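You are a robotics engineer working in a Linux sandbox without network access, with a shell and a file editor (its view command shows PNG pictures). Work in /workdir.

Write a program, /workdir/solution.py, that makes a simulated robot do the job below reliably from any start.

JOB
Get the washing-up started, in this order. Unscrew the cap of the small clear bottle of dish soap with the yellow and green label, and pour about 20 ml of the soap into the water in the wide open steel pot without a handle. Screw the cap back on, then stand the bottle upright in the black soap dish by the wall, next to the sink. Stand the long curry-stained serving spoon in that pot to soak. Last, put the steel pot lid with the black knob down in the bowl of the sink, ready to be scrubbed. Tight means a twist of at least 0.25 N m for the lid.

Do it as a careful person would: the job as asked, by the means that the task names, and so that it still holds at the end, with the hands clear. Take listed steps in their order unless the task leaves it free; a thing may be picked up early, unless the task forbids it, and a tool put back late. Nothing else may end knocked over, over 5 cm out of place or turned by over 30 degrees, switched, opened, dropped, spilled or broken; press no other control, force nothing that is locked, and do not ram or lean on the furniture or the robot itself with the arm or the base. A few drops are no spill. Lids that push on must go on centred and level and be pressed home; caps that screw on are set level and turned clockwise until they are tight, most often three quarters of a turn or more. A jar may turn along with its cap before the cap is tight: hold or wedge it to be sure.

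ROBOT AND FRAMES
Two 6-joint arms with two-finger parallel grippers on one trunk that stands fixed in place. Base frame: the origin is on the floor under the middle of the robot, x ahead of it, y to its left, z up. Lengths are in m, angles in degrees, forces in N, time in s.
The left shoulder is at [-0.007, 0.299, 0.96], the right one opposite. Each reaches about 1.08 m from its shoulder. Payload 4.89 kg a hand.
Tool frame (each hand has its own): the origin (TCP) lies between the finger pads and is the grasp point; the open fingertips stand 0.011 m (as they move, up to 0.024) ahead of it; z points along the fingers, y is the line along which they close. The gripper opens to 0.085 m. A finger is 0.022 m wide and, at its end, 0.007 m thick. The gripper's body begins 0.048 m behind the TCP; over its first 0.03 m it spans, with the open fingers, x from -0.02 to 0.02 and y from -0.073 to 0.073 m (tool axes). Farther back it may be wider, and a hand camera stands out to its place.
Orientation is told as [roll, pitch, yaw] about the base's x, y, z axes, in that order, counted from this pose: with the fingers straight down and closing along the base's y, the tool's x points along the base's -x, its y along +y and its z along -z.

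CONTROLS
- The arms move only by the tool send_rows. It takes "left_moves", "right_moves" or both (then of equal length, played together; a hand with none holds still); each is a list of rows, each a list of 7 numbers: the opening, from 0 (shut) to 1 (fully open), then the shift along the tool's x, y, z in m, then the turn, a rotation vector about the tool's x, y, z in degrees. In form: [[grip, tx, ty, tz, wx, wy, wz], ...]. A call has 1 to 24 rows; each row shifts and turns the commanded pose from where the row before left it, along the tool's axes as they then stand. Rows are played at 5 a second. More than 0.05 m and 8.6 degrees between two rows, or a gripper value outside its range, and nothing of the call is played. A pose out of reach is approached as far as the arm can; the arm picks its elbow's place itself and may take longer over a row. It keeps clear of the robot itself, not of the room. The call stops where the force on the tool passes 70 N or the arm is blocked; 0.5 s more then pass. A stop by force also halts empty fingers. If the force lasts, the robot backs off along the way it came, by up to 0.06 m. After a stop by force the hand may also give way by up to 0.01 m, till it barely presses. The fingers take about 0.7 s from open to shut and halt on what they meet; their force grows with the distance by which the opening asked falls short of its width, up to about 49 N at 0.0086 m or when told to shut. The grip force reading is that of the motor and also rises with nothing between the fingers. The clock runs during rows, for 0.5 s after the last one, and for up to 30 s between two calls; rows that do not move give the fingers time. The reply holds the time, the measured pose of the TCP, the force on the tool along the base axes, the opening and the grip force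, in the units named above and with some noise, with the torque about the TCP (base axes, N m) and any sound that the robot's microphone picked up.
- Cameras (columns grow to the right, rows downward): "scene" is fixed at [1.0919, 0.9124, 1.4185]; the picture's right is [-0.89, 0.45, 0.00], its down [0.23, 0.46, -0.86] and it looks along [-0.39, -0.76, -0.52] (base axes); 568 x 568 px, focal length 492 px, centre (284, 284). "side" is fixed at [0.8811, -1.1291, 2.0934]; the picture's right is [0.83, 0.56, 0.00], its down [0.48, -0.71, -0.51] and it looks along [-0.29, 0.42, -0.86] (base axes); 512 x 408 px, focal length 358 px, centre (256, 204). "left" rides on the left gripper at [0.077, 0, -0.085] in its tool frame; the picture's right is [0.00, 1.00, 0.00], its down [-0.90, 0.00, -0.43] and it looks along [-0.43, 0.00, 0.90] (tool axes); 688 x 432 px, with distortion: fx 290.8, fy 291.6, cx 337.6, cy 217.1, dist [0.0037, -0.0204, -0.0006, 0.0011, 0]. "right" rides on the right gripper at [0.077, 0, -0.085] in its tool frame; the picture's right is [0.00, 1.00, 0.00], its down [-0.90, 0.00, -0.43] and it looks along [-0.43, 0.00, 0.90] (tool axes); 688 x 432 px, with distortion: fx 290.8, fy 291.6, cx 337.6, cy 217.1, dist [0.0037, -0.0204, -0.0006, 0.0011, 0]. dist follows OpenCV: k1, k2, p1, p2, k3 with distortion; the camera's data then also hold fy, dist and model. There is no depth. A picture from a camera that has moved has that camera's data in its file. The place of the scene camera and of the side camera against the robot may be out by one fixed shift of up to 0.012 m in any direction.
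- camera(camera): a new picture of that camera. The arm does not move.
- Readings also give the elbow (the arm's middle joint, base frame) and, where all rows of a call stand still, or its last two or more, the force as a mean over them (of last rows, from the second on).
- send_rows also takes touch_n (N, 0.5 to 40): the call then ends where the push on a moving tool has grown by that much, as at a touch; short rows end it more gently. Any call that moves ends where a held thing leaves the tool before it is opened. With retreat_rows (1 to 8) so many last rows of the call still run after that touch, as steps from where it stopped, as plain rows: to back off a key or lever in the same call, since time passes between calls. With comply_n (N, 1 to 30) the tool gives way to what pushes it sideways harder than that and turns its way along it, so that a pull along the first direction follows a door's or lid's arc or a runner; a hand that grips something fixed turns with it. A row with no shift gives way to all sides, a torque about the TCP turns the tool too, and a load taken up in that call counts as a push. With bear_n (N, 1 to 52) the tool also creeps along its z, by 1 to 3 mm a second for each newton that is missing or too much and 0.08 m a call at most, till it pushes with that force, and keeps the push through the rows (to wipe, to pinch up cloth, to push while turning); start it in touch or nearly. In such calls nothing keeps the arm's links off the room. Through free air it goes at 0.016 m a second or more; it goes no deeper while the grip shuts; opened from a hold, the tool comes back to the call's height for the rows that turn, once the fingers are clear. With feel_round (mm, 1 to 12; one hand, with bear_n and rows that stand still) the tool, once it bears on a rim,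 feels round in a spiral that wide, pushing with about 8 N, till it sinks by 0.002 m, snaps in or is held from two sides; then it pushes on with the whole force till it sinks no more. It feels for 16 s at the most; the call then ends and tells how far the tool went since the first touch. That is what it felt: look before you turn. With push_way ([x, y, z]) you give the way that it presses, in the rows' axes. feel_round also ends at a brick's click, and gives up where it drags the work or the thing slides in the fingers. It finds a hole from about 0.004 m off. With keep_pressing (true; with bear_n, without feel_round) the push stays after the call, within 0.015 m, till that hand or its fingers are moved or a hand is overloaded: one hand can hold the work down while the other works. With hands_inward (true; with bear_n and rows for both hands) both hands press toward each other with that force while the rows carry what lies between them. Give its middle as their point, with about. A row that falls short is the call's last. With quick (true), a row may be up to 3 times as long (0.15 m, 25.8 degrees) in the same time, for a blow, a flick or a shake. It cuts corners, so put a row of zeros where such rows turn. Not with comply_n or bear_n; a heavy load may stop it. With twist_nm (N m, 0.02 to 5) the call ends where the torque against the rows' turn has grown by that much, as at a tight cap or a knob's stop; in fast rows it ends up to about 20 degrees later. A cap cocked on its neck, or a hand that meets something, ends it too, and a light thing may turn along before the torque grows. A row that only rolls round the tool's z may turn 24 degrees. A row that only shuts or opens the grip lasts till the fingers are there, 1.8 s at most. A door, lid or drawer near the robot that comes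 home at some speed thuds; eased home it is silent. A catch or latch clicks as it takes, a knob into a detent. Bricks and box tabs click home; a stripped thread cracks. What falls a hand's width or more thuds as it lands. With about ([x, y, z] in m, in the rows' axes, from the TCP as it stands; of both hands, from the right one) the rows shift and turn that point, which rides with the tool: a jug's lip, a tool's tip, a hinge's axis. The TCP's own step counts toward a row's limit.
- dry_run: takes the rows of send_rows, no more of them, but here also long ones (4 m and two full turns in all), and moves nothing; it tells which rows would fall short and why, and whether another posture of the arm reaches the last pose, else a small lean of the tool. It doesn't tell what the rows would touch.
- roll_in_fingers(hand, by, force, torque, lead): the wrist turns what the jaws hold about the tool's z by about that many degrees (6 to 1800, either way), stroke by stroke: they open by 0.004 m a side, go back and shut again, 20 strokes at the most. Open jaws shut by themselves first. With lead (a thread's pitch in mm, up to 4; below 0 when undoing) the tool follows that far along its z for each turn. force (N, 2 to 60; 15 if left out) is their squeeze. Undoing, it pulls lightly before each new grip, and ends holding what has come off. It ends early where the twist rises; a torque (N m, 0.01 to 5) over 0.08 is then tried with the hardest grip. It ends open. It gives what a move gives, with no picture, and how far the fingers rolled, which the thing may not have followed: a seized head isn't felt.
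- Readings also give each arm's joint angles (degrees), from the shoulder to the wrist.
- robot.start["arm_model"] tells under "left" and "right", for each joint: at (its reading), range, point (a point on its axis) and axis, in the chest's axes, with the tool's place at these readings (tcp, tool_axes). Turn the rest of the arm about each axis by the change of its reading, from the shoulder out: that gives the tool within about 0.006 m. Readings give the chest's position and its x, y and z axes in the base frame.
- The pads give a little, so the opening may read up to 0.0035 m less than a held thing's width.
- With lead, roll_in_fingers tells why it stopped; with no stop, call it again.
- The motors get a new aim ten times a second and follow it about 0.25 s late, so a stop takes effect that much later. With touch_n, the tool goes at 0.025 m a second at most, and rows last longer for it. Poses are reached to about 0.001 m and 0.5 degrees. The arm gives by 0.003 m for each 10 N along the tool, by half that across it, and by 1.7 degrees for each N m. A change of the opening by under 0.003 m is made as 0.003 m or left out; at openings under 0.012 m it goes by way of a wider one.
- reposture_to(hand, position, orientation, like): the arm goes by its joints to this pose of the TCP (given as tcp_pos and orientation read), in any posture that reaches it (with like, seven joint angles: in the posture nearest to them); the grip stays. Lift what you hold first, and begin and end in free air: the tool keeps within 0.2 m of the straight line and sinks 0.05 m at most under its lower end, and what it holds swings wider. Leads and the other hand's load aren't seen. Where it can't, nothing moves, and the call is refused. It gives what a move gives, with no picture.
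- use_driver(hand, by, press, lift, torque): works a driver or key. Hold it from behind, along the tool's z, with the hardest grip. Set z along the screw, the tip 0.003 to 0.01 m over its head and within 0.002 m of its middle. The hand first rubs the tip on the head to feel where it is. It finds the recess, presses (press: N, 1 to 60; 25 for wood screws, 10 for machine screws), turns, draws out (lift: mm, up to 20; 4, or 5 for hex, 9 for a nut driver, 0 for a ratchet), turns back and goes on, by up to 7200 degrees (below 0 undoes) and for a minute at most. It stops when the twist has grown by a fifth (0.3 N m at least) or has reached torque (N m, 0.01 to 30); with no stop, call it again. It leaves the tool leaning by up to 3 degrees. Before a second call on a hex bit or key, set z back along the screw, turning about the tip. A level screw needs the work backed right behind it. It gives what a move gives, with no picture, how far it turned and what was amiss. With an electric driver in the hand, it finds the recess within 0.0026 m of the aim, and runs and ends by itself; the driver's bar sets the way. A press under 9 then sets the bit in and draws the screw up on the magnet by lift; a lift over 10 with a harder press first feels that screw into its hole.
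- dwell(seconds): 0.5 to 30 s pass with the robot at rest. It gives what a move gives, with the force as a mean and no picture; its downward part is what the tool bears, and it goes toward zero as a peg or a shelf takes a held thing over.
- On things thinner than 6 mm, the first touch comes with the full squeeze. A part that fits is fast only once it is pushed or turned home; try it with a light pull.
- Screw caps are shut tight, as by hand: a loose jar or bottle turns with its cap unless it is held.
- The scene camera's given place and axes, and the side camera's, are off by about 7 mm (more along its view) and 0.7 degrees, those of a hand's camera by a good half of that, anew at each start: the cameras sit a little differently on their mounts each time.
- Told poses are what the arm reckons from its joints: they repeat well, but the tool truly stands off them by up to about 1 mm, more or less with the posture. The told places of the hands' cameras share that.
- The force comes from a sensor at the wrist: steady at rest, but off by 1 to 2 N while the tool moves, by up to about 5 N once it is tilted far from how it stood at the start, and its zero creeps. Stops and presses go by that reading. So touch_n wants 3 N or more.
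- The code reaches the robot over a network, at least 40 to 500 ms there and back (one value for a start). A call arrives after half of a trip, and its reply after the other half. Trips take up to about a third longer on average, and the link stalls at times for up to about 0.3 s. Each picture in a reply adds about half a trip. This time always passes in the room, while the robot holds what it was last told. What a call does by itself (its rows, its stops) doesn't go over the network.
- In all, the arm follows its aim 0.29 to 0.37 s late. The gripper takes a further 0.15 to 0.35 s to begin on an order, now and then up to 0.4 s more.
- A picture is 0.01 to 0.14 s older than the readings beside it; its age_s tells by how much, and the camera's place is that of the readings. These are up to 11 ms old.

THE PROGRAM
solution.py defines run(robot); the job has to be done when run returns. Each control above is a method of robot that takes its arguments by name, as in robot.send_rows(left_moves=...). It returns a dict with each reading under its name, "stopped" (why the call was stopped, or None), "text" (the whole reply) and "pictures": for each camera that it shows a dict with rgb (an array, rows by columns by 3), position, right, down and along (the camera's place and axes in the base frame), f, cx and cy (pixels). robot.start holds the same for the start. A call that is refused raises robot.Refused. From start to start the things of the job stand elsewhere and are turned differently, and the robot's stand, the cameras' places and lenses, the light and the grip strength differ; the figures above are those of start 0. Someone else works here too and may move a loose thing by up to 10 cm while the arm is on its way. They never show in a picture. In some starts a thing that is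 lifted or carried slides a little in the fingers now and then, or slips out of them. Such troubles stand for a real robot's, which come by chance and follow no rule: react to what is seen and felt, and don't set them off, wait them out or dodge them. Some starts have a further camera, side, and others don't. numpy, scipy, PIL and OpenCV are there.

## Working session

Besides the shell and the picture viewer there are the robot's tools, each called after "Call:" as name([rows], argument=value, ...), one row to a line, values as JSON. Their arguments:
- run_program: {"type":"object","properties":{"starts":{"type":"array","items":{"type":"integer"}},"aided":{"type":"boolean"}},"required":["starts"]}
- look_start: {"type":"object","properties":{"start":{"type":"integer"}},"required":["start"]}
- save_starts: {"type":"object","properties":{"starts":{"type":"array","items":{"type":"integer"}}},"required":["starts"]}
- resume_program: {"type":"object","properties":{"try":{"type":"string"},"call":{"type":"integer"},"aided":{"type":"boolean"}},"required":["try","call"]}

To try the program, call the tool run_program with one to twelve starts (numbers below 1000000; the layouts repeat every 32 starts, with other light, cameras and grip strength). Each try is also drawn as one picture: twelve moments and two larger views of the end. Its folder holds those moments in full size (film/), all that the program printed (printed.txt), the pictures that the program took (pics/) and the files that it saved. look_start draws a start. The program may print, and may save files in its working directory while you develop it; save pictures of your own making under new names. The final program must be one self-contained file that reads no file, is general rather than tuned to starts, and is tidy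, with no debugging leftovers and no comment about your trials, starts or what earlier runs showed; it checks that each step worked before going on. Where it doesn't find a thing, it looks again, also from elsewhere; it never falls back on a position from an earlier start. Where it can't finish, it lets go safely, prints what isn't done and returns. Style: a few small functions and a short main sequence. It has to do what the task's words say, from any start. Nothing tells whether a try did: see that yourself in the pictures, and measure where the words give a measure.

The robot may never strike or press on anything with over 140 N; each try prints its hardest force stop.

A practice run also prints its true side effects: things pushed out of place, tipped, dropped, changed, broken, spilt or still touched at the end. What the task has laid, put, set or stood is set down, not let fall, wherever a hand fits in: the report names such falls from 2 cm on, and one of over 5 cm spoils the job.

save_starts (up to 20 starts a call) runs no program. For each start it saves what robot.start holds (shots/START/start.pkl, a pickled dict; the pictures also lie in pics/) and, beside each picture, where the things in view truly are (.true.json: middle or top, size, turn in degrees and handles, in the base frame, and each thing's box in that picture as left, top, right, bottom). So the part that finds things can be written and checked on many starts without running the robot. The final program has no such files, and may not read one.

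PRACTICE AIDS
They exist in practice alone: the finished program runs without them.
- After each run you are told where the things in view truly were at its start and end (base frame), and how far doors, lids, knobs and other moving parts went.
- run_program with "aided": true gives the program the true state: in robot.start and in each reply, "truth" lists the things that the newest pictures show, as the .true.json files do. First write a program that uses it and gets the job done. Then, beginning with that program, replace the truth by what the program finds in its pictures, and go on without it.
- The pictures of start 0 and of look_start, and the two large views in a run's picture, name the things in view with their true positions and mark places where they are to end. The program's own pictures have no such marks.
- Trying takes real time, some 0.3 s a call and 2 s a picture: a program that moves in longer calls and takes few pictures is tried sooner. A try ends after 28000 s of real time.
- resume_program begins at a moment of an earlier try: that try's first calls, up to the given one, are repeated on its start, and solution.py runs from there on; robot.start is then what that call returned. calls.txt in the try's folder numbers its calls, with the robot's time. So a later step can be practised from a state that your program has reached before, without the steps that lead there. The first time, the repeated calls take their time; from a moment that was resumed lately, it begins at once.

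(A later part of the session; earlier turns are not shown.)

Call:
run_program(starts=[1,2,7,10,13,15,24,25,27,28,29,31], aided=true)

```text
start 1: the program ran to its end; ended at 413 s after 166 calls; force stops 0; side effects: none; picture: runs/012_start1/film.png
truly, at the start (base frame, m): dish soap bottle middle [0.867, -0.009, 0.93], turned -74.0 degrees; rice pot middle [0.703, 0.147, 0.902], turned -78.0 degrees; black soap dish top [0.555, -1.284, 0.854], turned 180.0 degrees; serving spoon middle [0.716, 0.467, 0.861], turned 110.0 degrees; rice pot top [0.703, 0.147, 0.854], turned -78.0 degrees; pot lid middle [0.488, -0.995, 0.878], turned -75.0 degrees; sink top [0.14, -1.1, 0.68], turned -180.0 degrees
truly, at the end (base frame, m): dish soap bottle middle [0.494, -1.276, 0.934], turned -83.0 degrees; rice pot middle [0.703, 0.147, 0.902], turned -78.0 degrees; black soap dish top [0.555, -1.284, 0.854], turned -180.0 degrees; serving spoon middle [0.737, 0.092, 0.933], turned 114.0 degrees; rice pot top [0.703, 0.147, 0.854], turned -78.0 degrees; pot lid middle [0.135, -1.087, 0.708], turned -106.0 degrees; sink top [0.14, -1.1, 0.68], turned -180.0 degrees; left tap handle middle [0.211, -1.281, 1.093], turned to 0.0 degrees (shut 0.0, open 90.0); right tap handle middle [0.069, -1.281, 1.093], turned to 0.0 degrees (shut 0.0, open 90.0); tap spout middle [0.14, -1.282, 1.223], turned to 0.0 degrees (shut 0.0, open -75.0); lid middle [0.494, -1.276, 1.007], turned -163.0 degrees
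truly, parts that move: left tap handle turns from 0 (shut) to 90 (open) degrees: 0 at the start, 0 to 0 on the way, 0 at the end; sink wall socket switch turns from -7 (shut) to 7 (open) degrees: -7 at the start, -7 to -7 on the way, -7 at the end; tap spout turns from 0 (shut) to -75 (open) degrees: 0 at the start, 0 to 0 on the way, 0 at the end; right tap handle turns from 0 (shut) to 90 (open) degrees: 0 at the start, 0 to 0 on the way, 0 at the end; dial turns from 0 (shut) to 355 (open) degrees: 0 at the start, 0 to 0 on the way, 0 at the end; hob front left knob turns from 0 (shut) to 160 (open) degrees: 0 at the start, 0 to 0 on the way, 0 at the end; stop cock knob turns from 0 (shut) to 180 (open) degrees: 180 at the start, 180 to 180 on the way, 180 at the end
Poured 19 ml of soap.

start 2: the program ran to its end; ended at 410 s after 151 calls; force stops 0; side effects: none; picture: runs/012_start2/film.png
truly, at the start (base frame, m): dish soap bottle middle [0.742, 0.015, 0.93], turned 139.0 degrees; rice pot middle [0.781, 0.256, 0.902], turned 99.0 degrees; black soap dish top [0.555, -1.234, 0.854], turned 180.0 degrees; serving spoon middle [0.712, 0.546, 0.861], turned 122.0 degrees; rice pot top [0.781, 0.256, 0.854], turned 99.0 degrees; pot lid middle [0.51, -0.87, 0.878], turned -101.0 degrees; sink top [0.14, -1.05, 0.68], turned -180.0 degrees
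truly, at the end (base frame, m): dish soap bottle middle [0.491, -1.229, 0.934], turned -83.0 degrees; rice pot middle [0.781, 0.256, 0.902], turned 99.0 degrees; black soap dish top [0.555, -1.234, 0.854], turned 180.0 degrees; serving spoon middle [0.807, 0.215, 0.927], turned 122.0 degrees; rice pot top [0.781, 0.256, 0.854], turned 99.0 degrees; pot lid middle [0.137, -1.04, 0.708], turned -139.0 degrees; left tap handle middle [0.211, -1.231, 1.093], turned to 0.0 degrees (shut 0.0, open 90.0); right tap handle middle [0.069, -1.231, 1.093], turned to 0.0 degrees (shut 0.0, open 90.0); tap spout middle [0.14, -1.232, 1.223], turned to 0.0 degrees (shut 0.0, open -75.0); lid middle [0.491, -1.229, 1.007], turned -144.0 degrees
truly, parts that move: spray bottle trigger turns from 0 (shut) to 20 (open) degrees: -0 at the start, -0 to -0 on the way, -0 at the end; left tap handle turns from 0 (shut) to 90 (open) degrees: 0 at the start, 0 to 0 on the way, 0 at the end; sink wall socket switch turns from -7 (shut) to 7 (open) degrees: -7 at the start, -7 to -7 on the way, -7 at the end; tap spout turns from 0 (shut) to -75 (open) degrees: 0 at the start, 0 to 0 on the way, 0 at the end; right tap handle turns from 0 (shut) to 90 (open) degrees: 0 at the start, 0 to 0 on the way, 0 at the end; dial turns from 0 (shut) to 355 (open) degrees: 0 at the start, 0 to 0 on the way, 0 at the end; hob front left knob turns from 0 (shut) to 160 (open) degrees: 0 at the start, 0 to 0 on the way, 0 at the end; hob back left knob turns from 0 (shut) to 160 (open) degrees: 0 at the start, 0 to 0 on the way, 0 at the end
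Poured 21 ml of soap.

start 7: the program ran to its end; ended at 475 s after 163 calls; force stops 0; side effects: none; picture: runs/012_start7/film.png
truly, at the start (base frame, m): dish soap bottle middle [0.812, -0.07, 0.93], turned 112.0 degrees; rice pot middle [0.853, 0.11, 0.902], turned 1.0 degrees; black soap dish top [0.604, -1.284, 0.854], turned 180.0 degrees; serving spoon middle [0.77, 0.334, 0.861], turned 167.0 degrees; rice pot top [0.853, 0.11, 0.854], turned 1.0 degrees; pot lid middle [0.682, -0.915, 0.878], turned -107.0 degrees; sink top [0.19, -1.1, 0.68], turned 180.0 degrees
truly, at the end (base frame, m): dish soap bottle middle [0.549, -1.278, 0.934], turned -80.0 degrees; rice pot middle [0.853, 0.11, 0.902], turned 1.0 degrees; black soap dish top [0.604, -1.284, 0.854], turned 180.0 degrees; serving spoon middle [0.876, 0.058, 0.93], turned 110.0 degrees; rice pot top [0.853, 0.11, 0.854], turned 1.0 degrees; pot lid middle [0.193, -1.09, 0.708], turned -142.0 degrees; sink top [0.19, -1.1, 0.68], turned 180.0 degrees; left tap handle middle [0.26, -1.281, 1.093], turned to 0.0 degrees (shut 0.0, open 90.0); tap spout middle [0.189, -1.282, 1.223], turned to 0.0 degrees (shut 0.0, open -75.0); right tap handle middle [0.118, -1.281, 1.093], turned to 0.0 degrees (shut 0.0, open 90.0); lid middle [0.549, -1.278, 1.006], turned -166.0 degrees
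truly, parts that move: left tap handle turns from 0 (shut) to 90 (open) degrees: 0 at the start, 0 to 0 on the way, 0 at the end; tap spout turns from 0 (shut) to -75 (open) degrees: 0 at the start, 0 to 0 on the way, 0 at the end; sink wall socket switch turns from -7 (shut) to 7 (open) degrees: -7 at the start, -7 to -7 on the way, -7 at the end; right tap handle turns from 0 (shut) to 90 (open) degrees: 0 at the start, 0 to 0 on the way, 0 at the end; dial turns from 0 (shut) to 355 (open) degrees: 0 at the start, 0 to 0 on the way, 0 at the end; stop cock knob turns from 0 (shut) to 180 (open) degrees: 180 at the start, 180 to 180 on the way, 180 at the end
Poured 19 ml of soap.
! setback: the left hand lost what it held

start 10: the program ran to its end; ended at 365 s after 148 calls; force stops 0; side effects: none; picture: runs/012_start10/film.png
truly, at the start (base frame, m): dish soap bottle middle [0.933, -0.043, 0.93], turned 2.0 degrees; rice pot middle [0.716, 0.17, 0.902], turned 39.0 degrees; black soap dish top [0.554, -1.284, 0.854], turned 180.0 degrees; serving spoon middle [0.718, 0.415, 0.861], turned 23.0 degrees; rice pot top [0.716, 0.17, 0.854], turned 39.0 degrees; pot lid middle [0.724, -1.006, 0.878], turned 70.0 degrees
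truly, at the end (base frame, m): dish soap bottle middle [0.499, -1.28, 0.934], turned -83.0 degrees; rice pot middle [0.716, 0.17, 0.902], turned 39.0 degrees; black soap dish top [0.554, -1.284, 0.854], turned 180.0 degrees; serving spoon middle [0.739, 0.11, 0.932], turned 118.0 degrees; rice pot top [0.716, 0.17, 0.854], turned 39.0 degrees; pot lid middle [0.139, -1.09, 0.708], turned 25.0 degrees; left tap handle middle [0.21, -1.281, 1.093], turned to 0.0 degrees (shut 0.0, open 90.0); right tap handle middle [0.068, -1.281, 1.093], turned to 0.0 degrees (shut 0.0, open 90.0); tap spout middle [0.139, -1.282, 1.223], turned to 0.0 degrees (shut 0.0, open -75.0); lid middle [0.499, -1.28, 1.007], turned -90.0 degrees
truly, parts that move: soap dispenser pump slides from 0 (shut) to 13 (open) mm: -0 at the start, -0 to -0 on the way, -0 at the end; spray bottle trigger turns from 0 (shut) to 20 (open) degrees: -0 at the start, -0 to -0 on the way, -0 at the end; left tap handle turns from 0 (shut) to 90 (open) degrees: 0 at the start, 0 to 0 on the way, 0 at the end; sink wall socket switch turns from -7 (shut) to 7 (open) degrees: -7 at the start, -7 to -7 on the way, -7 at the end; tap spout turns from 0 (shut) to -75 (open) degrees: 0 at the start, 0 to 0 on the way, 0 at the end; right tap handle turns from 0 (shut) to 90 (open) degrees: 0 at the start, 0 to 0 on the way, 0 at the end; dial turns from 0 (shut) to 355 (open) degrees: 0 at the start, 0 to 0 on the way, 0 at the end; kettle switch turns from 0 (shut) to 14 (open) degrees: 0 at the start, 0 to 0 on the way, 0 at the end
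Poured 19 ml of soap.

start 13: the program ran to its end; ended at 394 s after 149 calls; force stops 0; side effects: none; picture: runs/012_start13/film.png
truly, at the start (base frame, m): dish soap bottle middle [0.889, -0.242, 0.93], turned 158.0 degrees; rice pot middle [0.796, 0.115, 0.902], turned 167.0 degrees; black soap dish top [0.604, -1.284, 0.854], turned 180.0 degrees; serving spoon middle [0.778, 0.49, 0.861], turned -155.0 degrees; rice pot top [0.796, 0.115, 0.854], turned 167.0 degrees; pot lid middle [0.769, -0.956, 0.878], turned 125.0 degrees; sink top [0.19, -1.1, 0.68], turned 180.0 degrees
truly, at the end (base frame, m): dish soap bottle middle [0.55, -1.28, 0.934], turned -80.0 degrees; rice pot middle [0.796, 0.115, 0.902], turned 167.0 degrees; black soap dish top [0.604, -1.284, 0.854], turned 180.0 degrees; serving spoon middle [0.832, 0.148, 0.927], turned -139.0 degrees; rice pot top [0.796, 0.115, 0.854], turned 167.0 degrees; pot lid middle [0.187, -1.092, 0.708], turned 84.0 degrees; sink top [0.19, -1.1, 0.68], turned 180.0 degrees; left tap handle middle [0.26, -1.281, 1.093], turned to 0.0 degrees (shut 0.0, open 90.0); tap spout middle [0.189, -1.282, 1.223], turned to 0.0 degrees (shut 0.0, open -75.0); lid middle [0.55, -1.28, 1.007], turned -89.0 degrees
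truly, parts that move: left tap handle turns from 0 (shut) to 90 (open) degrees: 0 at the start, 0 to 0 on the way, 0 at the end; tap spout turns from 0 (shut) to -75 (open) degrees: 0 at the start, 0 to 0 on the way, 0 at the end; sink wall socket switch turns from -7 (shut) to 7 (open) degrees: -7 at the start, -7 to -7 on the way, -7 at the end; right tap handle turns from 0 (shut) to 90 (open) degrees: 0 at the start, 0 to 0 on the way, 0 at the end; dial turns from 0 (shut) to 355 (open) degrees: 0 at the start, 0 to 0 on the way, 0 at the end; hob front left knob turns from 0 (shut) to 160 (open) degrees: 0 at the start, 0 to 0 on the way, 0 at the end; kettle switch turns from 0 (shut) to 14 (open) degrees: 0 at the start, 0 to 0 on the way, 0 at the end; stop cock knob turns from 0 (shut) to 180 (open) degrees: 180 at the start, 180 to 180 on the way, 180 at the end
Poured 19 ml of soap.

start 15: the program ran to its end; ended at 394 s after 156 calls; force stops 0; side effects: none; picture: runs/012_start15/film.png
truly, at the start (base frame, m): dish soap bottle middle [0.806, -0.278, 0.93], turned 96.0 degrees; rice pot middle [0.722, 0.045, 0.902], turned -134.0 degrees; black soap dish top [0.555, -1.334, 0.854], turned 180.0 degrees; serving spoon middle [0.809, 0.363, 0.861], turned 93.0 degrees; rice pot top [0.722, 0.045, 0.854], turned -134.0 degrees; pot lid middle [0.692, -1.047, 0.878], turned -134.0 degrees; sink top [0.14, -1.15, 0.68], turned -180.0 degrees
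truly, at the end (base frame, m): dish soap bottle middle [0.493, -1.325, 0.934], turned -84.0 degrees; rice pot middle [0.722, 0.045, 0.902], turned -134.0 degrees; black soap dish top [0.555, -1.334, 0.854], turned 180.0 degrees; serving spoon middle [0.741, -0.007, 0.93], turned 104.0 degrees; rice pot top [0.722, 0.045, 0.854], turned -134.0 degrees; pot lid middle [0.141, -1.138, 0.708], turned -173.0 degrees; sink top [0.14, -1.15, 0.68], turned -180.0 degrees; left tap handle middle [0.211, -1.331, 1.093], turned to 0.0 degrees (shut 0.0, open 90.0); tap spout middle [0.14, -1.332, 1.223], turned to 0.0 degrees (shut 0.0, open -75.0); right tap handle middle [0.069, -1.331, 1.093], turned to 0.0 degrees (shut 0.0, open 90.0); lid middle [0.493, -1.325, 1.007], turned -161.0 degrees
truly, parts that move: left tap handle turns from 0 (shut) to 90 (open) degrees: 0 at the start, 0 to 0 on the way, 0 at the end; sink wall socket switch turns from -7 (shut) to 7 (open) degrees: -7 at the start, -7 to -7 on the way, -7 at the end; tap spout turns from 0 (shut) to -75 (open) degrees: 0 at the start, 0 to 0 on the way, 0 at the end; right tap handle turns from 0 (shut) to 90 (open) degrees: 0 at the start, 0 to 0 on the way, 0 at the end; dial turns from 0 (shut) to 355 (open) degrees: 0 at the start, 0 to 0 on the way, 0 at the end; kettle switch turns from 0 (shut) to 14 (open) degrees: 0 at the start, 0 to 0 on the way, 0 at the end; hob front left knob turns from 0 (shut) to 160 (open) degrees: 0 at the start, 0 to 0 on the way, 0 at the end; hob back left knob turns from 0 (shut) to 160 (open) degrees: 0 at the start, 0 to 0 on the way, 0 at the end
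Poured 20 ml of soap.

start 24: the program ran to its end; ended at 118 s after 68 calls; force stops 0; side effects: none; picture: runs/012_start24/film.png
truly, at the start (base frame, m): dish soap bottle middle [0.911, -0.035, 0.93], turned -61.0 degrees; rice pot middle [0.819, 0.19, 0.902], turned -174.0 degrees; black soap dish top [0.604, -1.284, 0.854], turned 180.0 degrees; serving spoon middle [0.791, 0.394, 0.861], turned -7.0 degrees; pot lid middle [0.796, -0.917, 0.878], turned -175.0 degrees; sink top [0.19, -1.1, 0.68], turned 180.0 degrees
truly, at the end (base frame, m): dish soap bottle middle [0.911, -0.035, 0.93], turned -61.0 degrees; rice pot middle [0.819, 0.19, 0.902], turned -174.0 degrees; black soap dish top [0.604, -1.284, 0.854], turned 180.0 degrees; serving spoon middle [0.791, 0.394, 0.861], turned -7.0 degrees; rice pot top [0.819, 0.19, 0.854], turned -174.0 degrees; pot lid middle [0.796, -0.917, 0.878], turned -175.0 degrees; sink top [0.19, -1.1, 0.68], turned 180.0 degrees
Not done: soap into the pot and cap back on; bottle into the soap dish; spoon into the pot; lid into the sink (the soap bottle could not be found or taken).

start 25: the program ran to its end; ended at 398 s after 150 calls; force stops 0; side effects: none; picture: runs/012_start25/film.png
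truly, at the start (base frame, m): dish soap bottle middle [0.91, -0.22, 0.93], turned 70.0 degrees; rice pot middle [0.736, 0.095, 0.902], turned 174.0 degrees; black soap dish top [0.605, -1.234, 0.854], turned 180.0 degrees; serving spoon middle [0.843, 0.474, 0.861], turned 108.0 degrees; rice pot top [0.736, 0.095, 0.854], turned 174.0 degrees; pot lid middle [0.622, -0.887, 0.878], turned 64.0 degrees; sink top [0.19, -1.05, 0.68], turned -180.0 degrees
truly, at the end (base frame, m): dish soap bottle middle [0.544, -1.229, 0.934], turned -80.0 degrees; rice pot middle [0.736, 0.095, 0.902], turned 174.0 degrees; black soap dish top [0.605, -1.234, 0.854], turned 180.0 degrees; serving spoon middle [0.761, 0.042, 0.931], turned 110.0 degrees; rice pot top [0.736, 0.095, 0.854], turned 174.0 degrees; pot lid middle [0.186, -1.039, 0.708], turned 23.0 degrees; left tap handle middle [0.261, -1.231, 1.093], turned to 0.0 degrees (shut 0.0, open 90.0); right tap handle middle [0.119, -1.231, 1.093], turned to 0.0 degrees (shut 0.0, open 90.0); tap spout middle [0.19, -1.232, 1.223], turned to 0.0 degrees (shut 0.0, open -75.0); lid middle [0.544, -1.229, 1.007], turned 167.0 degrees
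truly, parts that move: left tap handle turns from 0 (shut) to 90 (open) degrees: 0 at the start, 0 to 0 on the way, 0 at the end; tap spout turns from 0 (shut) to -75 (open) degrees: 0 at the start, 0 to 0 on the way, 0 at the end; sink wall socket switch turns from -7 (shut) to 7 (open) degrees: -7 at the start, -7 to -7 on the way, -7 at the end; right tap handle turns from 0 (shut) to 90 (open) degrees: 0 at the start, 0 to 0 on the way, 0 at the end; dial turns from 0 (shut) to 355 (open) degrees: 0 at the start, 0 to 0 on the way, 0 at the end; kettle switch turns from 0 (shut) to 14 (open) degrees: 0 at the start, 0 to 0 on the way, 0 at the end; hob front left knob turns from 0 (shut) to 160 (open) degrees: 0 at the start, 0 to 0 on the way, 0 at the end; stop cock knob turns from 0 (shut) to 180 (open) degrees: 180 at the start, 180 to 180 on the way, 180 at the end
Poured 19 ml of soap.

start 27: the program ran to its end; ended at 389 s after 147 calls; force stops 0; side effects: none; picture: runs/012_start27/film.png
truly, at the start (base frame, m): dish soap bottle middle [0.802, -0.204, 0.93], turned 20.0 degrees; rice pot middle [0.729, 0.151, 0.902], turned -84.0 degrees; black soap dish top [0.554, -1.284, 0.854], turned 180.0 degrees; serving spoon middle [0.708, 0.522, 0.861], turned 141.0 degrees; rice pot top [0.729, 0.151, 0.854], turned -84.0 degrees; pot lid middle [0.634, -0.928, 0.878], turned -32.0 degrees
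truly, at the end (base frame, m): dish soap bottle middle [0.502, -1.274, 0.934], turned -82.0 degrees; rice pot middle [0.729, 0.151, 0.902], turned -84.0 degrees; black soap dish top [0.554, -1.284, 0.854], turned 180.0 degrees; serving spoon middle [0.754, 0.097, 0.931], turned 115.0 degrees; rice pot top [0.729, 0.151, 0.854], turned -84.0 degrees; pot lid middle [0.141, -1.087, 0.708], turned -75.0 degrees; tap spout middle [0.139, -1.282, 1.223], turned to 0.0 degrees (shut 0.0, open -75.0); right tap handle middle [0.068, -1.281, 1.093], turned to 0.0 degrees (shut 0.0, open 90.0); lid middle [0.502, -1.274, 1.007], turned -152.0 degrees
truly, parts that move: left tap handle turns from 0 (shut) to 90 (open) degrees: 0 at the start, 0 to 0 on the way, 0 at the end; sink wall socket switch turns from -7 (shut) to 7 (open) degrees: -7 at the start, -7 to -7 on the way, -7 at the end; tap spout turns from 0 (shut) to -75 (open) degrees: 0 at the start, 0 to 0 on the way, 0 at the end; right tap handle turns from 0 (shut) to 90 (open) degrees: 0 at the start, 0 to 0 on the way, 0 at the end; dial turns from 0 (shut) to 355 (open) degrees: 0 at the start, 0 to 0 on the way, 0 at the end; hob front left knob turns from 0 (shut) to 160 (open) degrees: 0 at the start, 0 to 0 on the way, 0 at the end; hob back left knob turns from 0 (shut) to 160 (open) degrees: 0 at the start, 0 to 0 on the way, 0 at the end; stop cock knob turns from 0 (shut) to 180 (open) degrees: 180 at the start, 180 to 180 on the way, 180 at the end
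Poured 19 ml of soap.

start 28: the program ran to its end; ended at 435 s after 148 calls; force stops 0; side effects: none; picture: runs/012_start28/film.png
truly, at the start (base frame, m): dish soap bottle middle [0.828, -0.002, 0.93], turned 165.0 degrees; rice pot middle [0.831, 0.194, 0.902], turned 0.0 degrees; black soap dish top [0.555, -1.184, 0.854], turned 180.0 degrees; serving spoon middle [0.709, 0.569, 0.861], turned 90.0 degrees; rice pot top [0.831, 0.194, 0.854], turned 0.0 degrees; pot lid middle [0.626, -0.773, 0.878], turned -88.0 degrees
truly, at the end (base frame, m): dish soap bottle middle [0.497, -1.176, 0.934], turned -80.0 degrees; rice pot middle [0.831, 0.194, 0.902], turned 0.0 degrees; black soap dish top [0.555, -1.184, 0.854], turned 180.0 degrees; serving spoon middle [0.866, 0.145, 0.931], turned 119.0 degrees; rice pot top [0.831, 0.194, 0.854], turned 0.0 degrees; pot lid middle [0.141, -0.984, 0.708], turned -141.0 degrees; left tap handle middle [0.211, -1.181, 1.093], turned to 0.0 degrees (shut 0.0, open 90.0); tap spout middle [0.14, -1.182, 1.223], turned to 0.0 degrees (shut 0.0, open -75.0); lid middle [0.497, -1.176, 1.007], turned -108.0 degrees
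truly, parts that move: spray bottle trigger turns from 0 (shut) to 20 (open) degrees: -0 at the start, -0 to -0 on the way, -0 at the end; sink wall socket switch turns from -7 (shut) to 7 (open) degrees: -7 at the start, -7 to -7 on the way, -7 at the end; left tap handle turns from 0 (shut) to 90 (open) degrees: 0 at the start, 0 to 0 on the way, 0 at the end; tap spout turns from 0 (shut) to -75 (open) degrees: 0 at the start, 0 to 0 on the way, 0 at the end; right tap handle turns from 0 (shut) to 90 (open) degrees: 0 at the start, 0 to 0 on the way, 0 at the end; dial turns from 0 (shut) to 355 (open) degrees: 0 at the start, 0 to 0 on the way, 0 at the end; hob front left knob turns from 0 (shut) to 160 (open) degrees: 0 at the start, 0 to 0 on the way, 0 at the end; kettle switch turns from 0 (shut) to 14 (open) degrees: 0 at the start, 0 to 0 on the way, 0 at the end
Poured 21 ml of soap.

start 29: the program ran to its end; ended at 410 s after 148 calls; force stops 0; side effects: none; picture: runs/012_start29/film.png
truly, at the start (base frame, m): dish soap bottle middle [0.799, -0.102, 0.93], turned 7.0 degrees; rice pot middle [0.695, 0.063, 0.902], turned 88.0 degrees; black soap dish top [0.555, -1.284, 0.854], turned 180.0 degrees; serving spoon middle [0.719, 0.363, 0.861], turned 174.0 degrees; rice pot top [0.695, 0.063, 0.854], turned 88.0 degrees; pot lid middle [0.746, -1.036, 0.878], turned 84.0 degrees; sink top [0.14, -1.1, 0.68], turned -180.0 degrees
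truly, at the end (base frame, m): dish soap bottle middle [0.492, -1.277, 0.934], turned -83.0 degrees; rice pot middle [0.695, 0.063, 0.902], turned 88.0 degrees; black soap dish top [0.555, -1.284, 0.854], turned -180.0 degrees; serving spoon middle [0.722, 0.007, 0.932], turned 109.0 degrees; rice pot top [0.695, 0.063, 0.854], turned 88.0 degrees; pot lid middle [0.134, -1.084, 0.708], turned 39.0 degrees; sink top [0.14, -1.1, 0.68], turned -180.0 degrees; left tap handle middle [0.211, -1.281, 1.093], turned to 0.0 degrees (shut 0.0, open 90.0); right tap handle middle [0.069, -1.281, 1.093], turned to 0.0 degrees (shut 0.0, open 90.0); tap spout middle [0.14, -1.282, 1.223], turned to 0.0 degrees (shut 0.0, open -75.0); lid middle [0.492, -1.277, 1.007], turned -81.0 degrees
truly, parts that move: left tap handle turns from 0 (shut) to 90 (open) degrees: 0 at the start, 0 to 0 on the way, 0 at the end; sink wall socket switch turns from -7 (shut) to 7 (open) degrees: -7 at the start, -7 to -7 on the way, -7 at the end; tap spout turns from 0 (shut) to -75 (open) degrees: 0 at the start, 0 to 0 on the way, 0 at the end; right tap handle turns from 0 (shut) to 90 (open) degrees: 0 at the start, 0 to 0 on the way, 0 at the end; dial turns from 0 (shut) to 355 (open) degrees: 0 at the start, 0 to 0 on the way, 0 at the end; stop cock knob turns from 0 (shut) to 180 (open) degrees: 180 at the start, 180 to 180 on the way, 180 at the end
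Poured 19 ml of soap.

start 31: the program ran to its end; ended at 492 s after 183 calls; force stops 0; side effects: none; picture: runs/012_start31/film.png
truly, at the start (base frame, m): dish soap bottle middle [0.781, -0.215, 0.93], turned -59.0 degrees; rice pot middle [0.745, 0.154, 0.902], turned 136.0 degrees; black soap dish top [0.555, -1.284, 0.854], turned 180.0 degrees; serving spoon middle [0.806, 0.546, 0.861], turned 101.0 degrees; rice pot top [0.745, 0.154, 0.854], turned 136.0 degrees; pot lid middle [0.718, -0.859, 0.878], turned -9.0 degrees
truly, at the end (base frame, m): dish soap bottle middle [0.499, -1.275, 0.934], turned -61.0 degrees; rice pot middle [0.745, 0.154, 0.902], turned 136.0 degrees; black soap dish top [0.555, -1.284, 0.854], turned 180.0 degrees; serving spoon middle [0.765, 0.102, 0.929], turned 116.0 degrees; rice pot top [0.745, 0.154, 0.854], turned 136.0 degrees; pot lid middle [0.134, -1.085, 0.708], turned -68.0 degrees; left tap handle middle [0.211, -1.281, 1.093], turned to 0.0 degrees (shut 0.0, open 90.0); right tap handle middle [0.069, -1.281, 1.093], turned to 0.0 degrees (shut 0.0, open 90.0); tap spout middle [0.14, -1.282, 1.223], turned to 0.0 degrees (shut 0.0, open -75.0); lid middle [0.499, -1.275, 1.007], turned -133.0 degrees
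truly, parts that move: left tap handle turns from 0 (shut) to 90 (open) degrees: 0 at the start, 0 to 0 on the way, 0 at the end; sink wall socket switch turns from -7 (shut) to 7 (open) degrees: -7 at the start, -7 to -7 on the way, -7 at the end; tap spout turns from 0 (shut) to -75 (open) degrees: 0 at the start, 0 to 0 on the way, 0 at the end; right tap handle turns from 0 (shut) to 90 (open) degrees: 0 at the start, 0 to 0 on the way, 0 at the end; dial turns from 0 (shut) to 355 (open) degrees: 0 at the start, 0 to 0 on the way, 0 at the end; hob front left knob turns from 0 (shut) to 160 (open) degrees: 0 at the start, 0 to 0 on the way, 0 at the end; hob back left knob turns from 0 (shut) to 160 (open) degrees: 0 at the start, 0 to 0 on the way, 0 at the end; kettle switch turns from 0 (shut) to 14 (open) degrees: 0 at the start, 0 to 0 on the way, 0 at the end
Poured 22 ml of soap.
```

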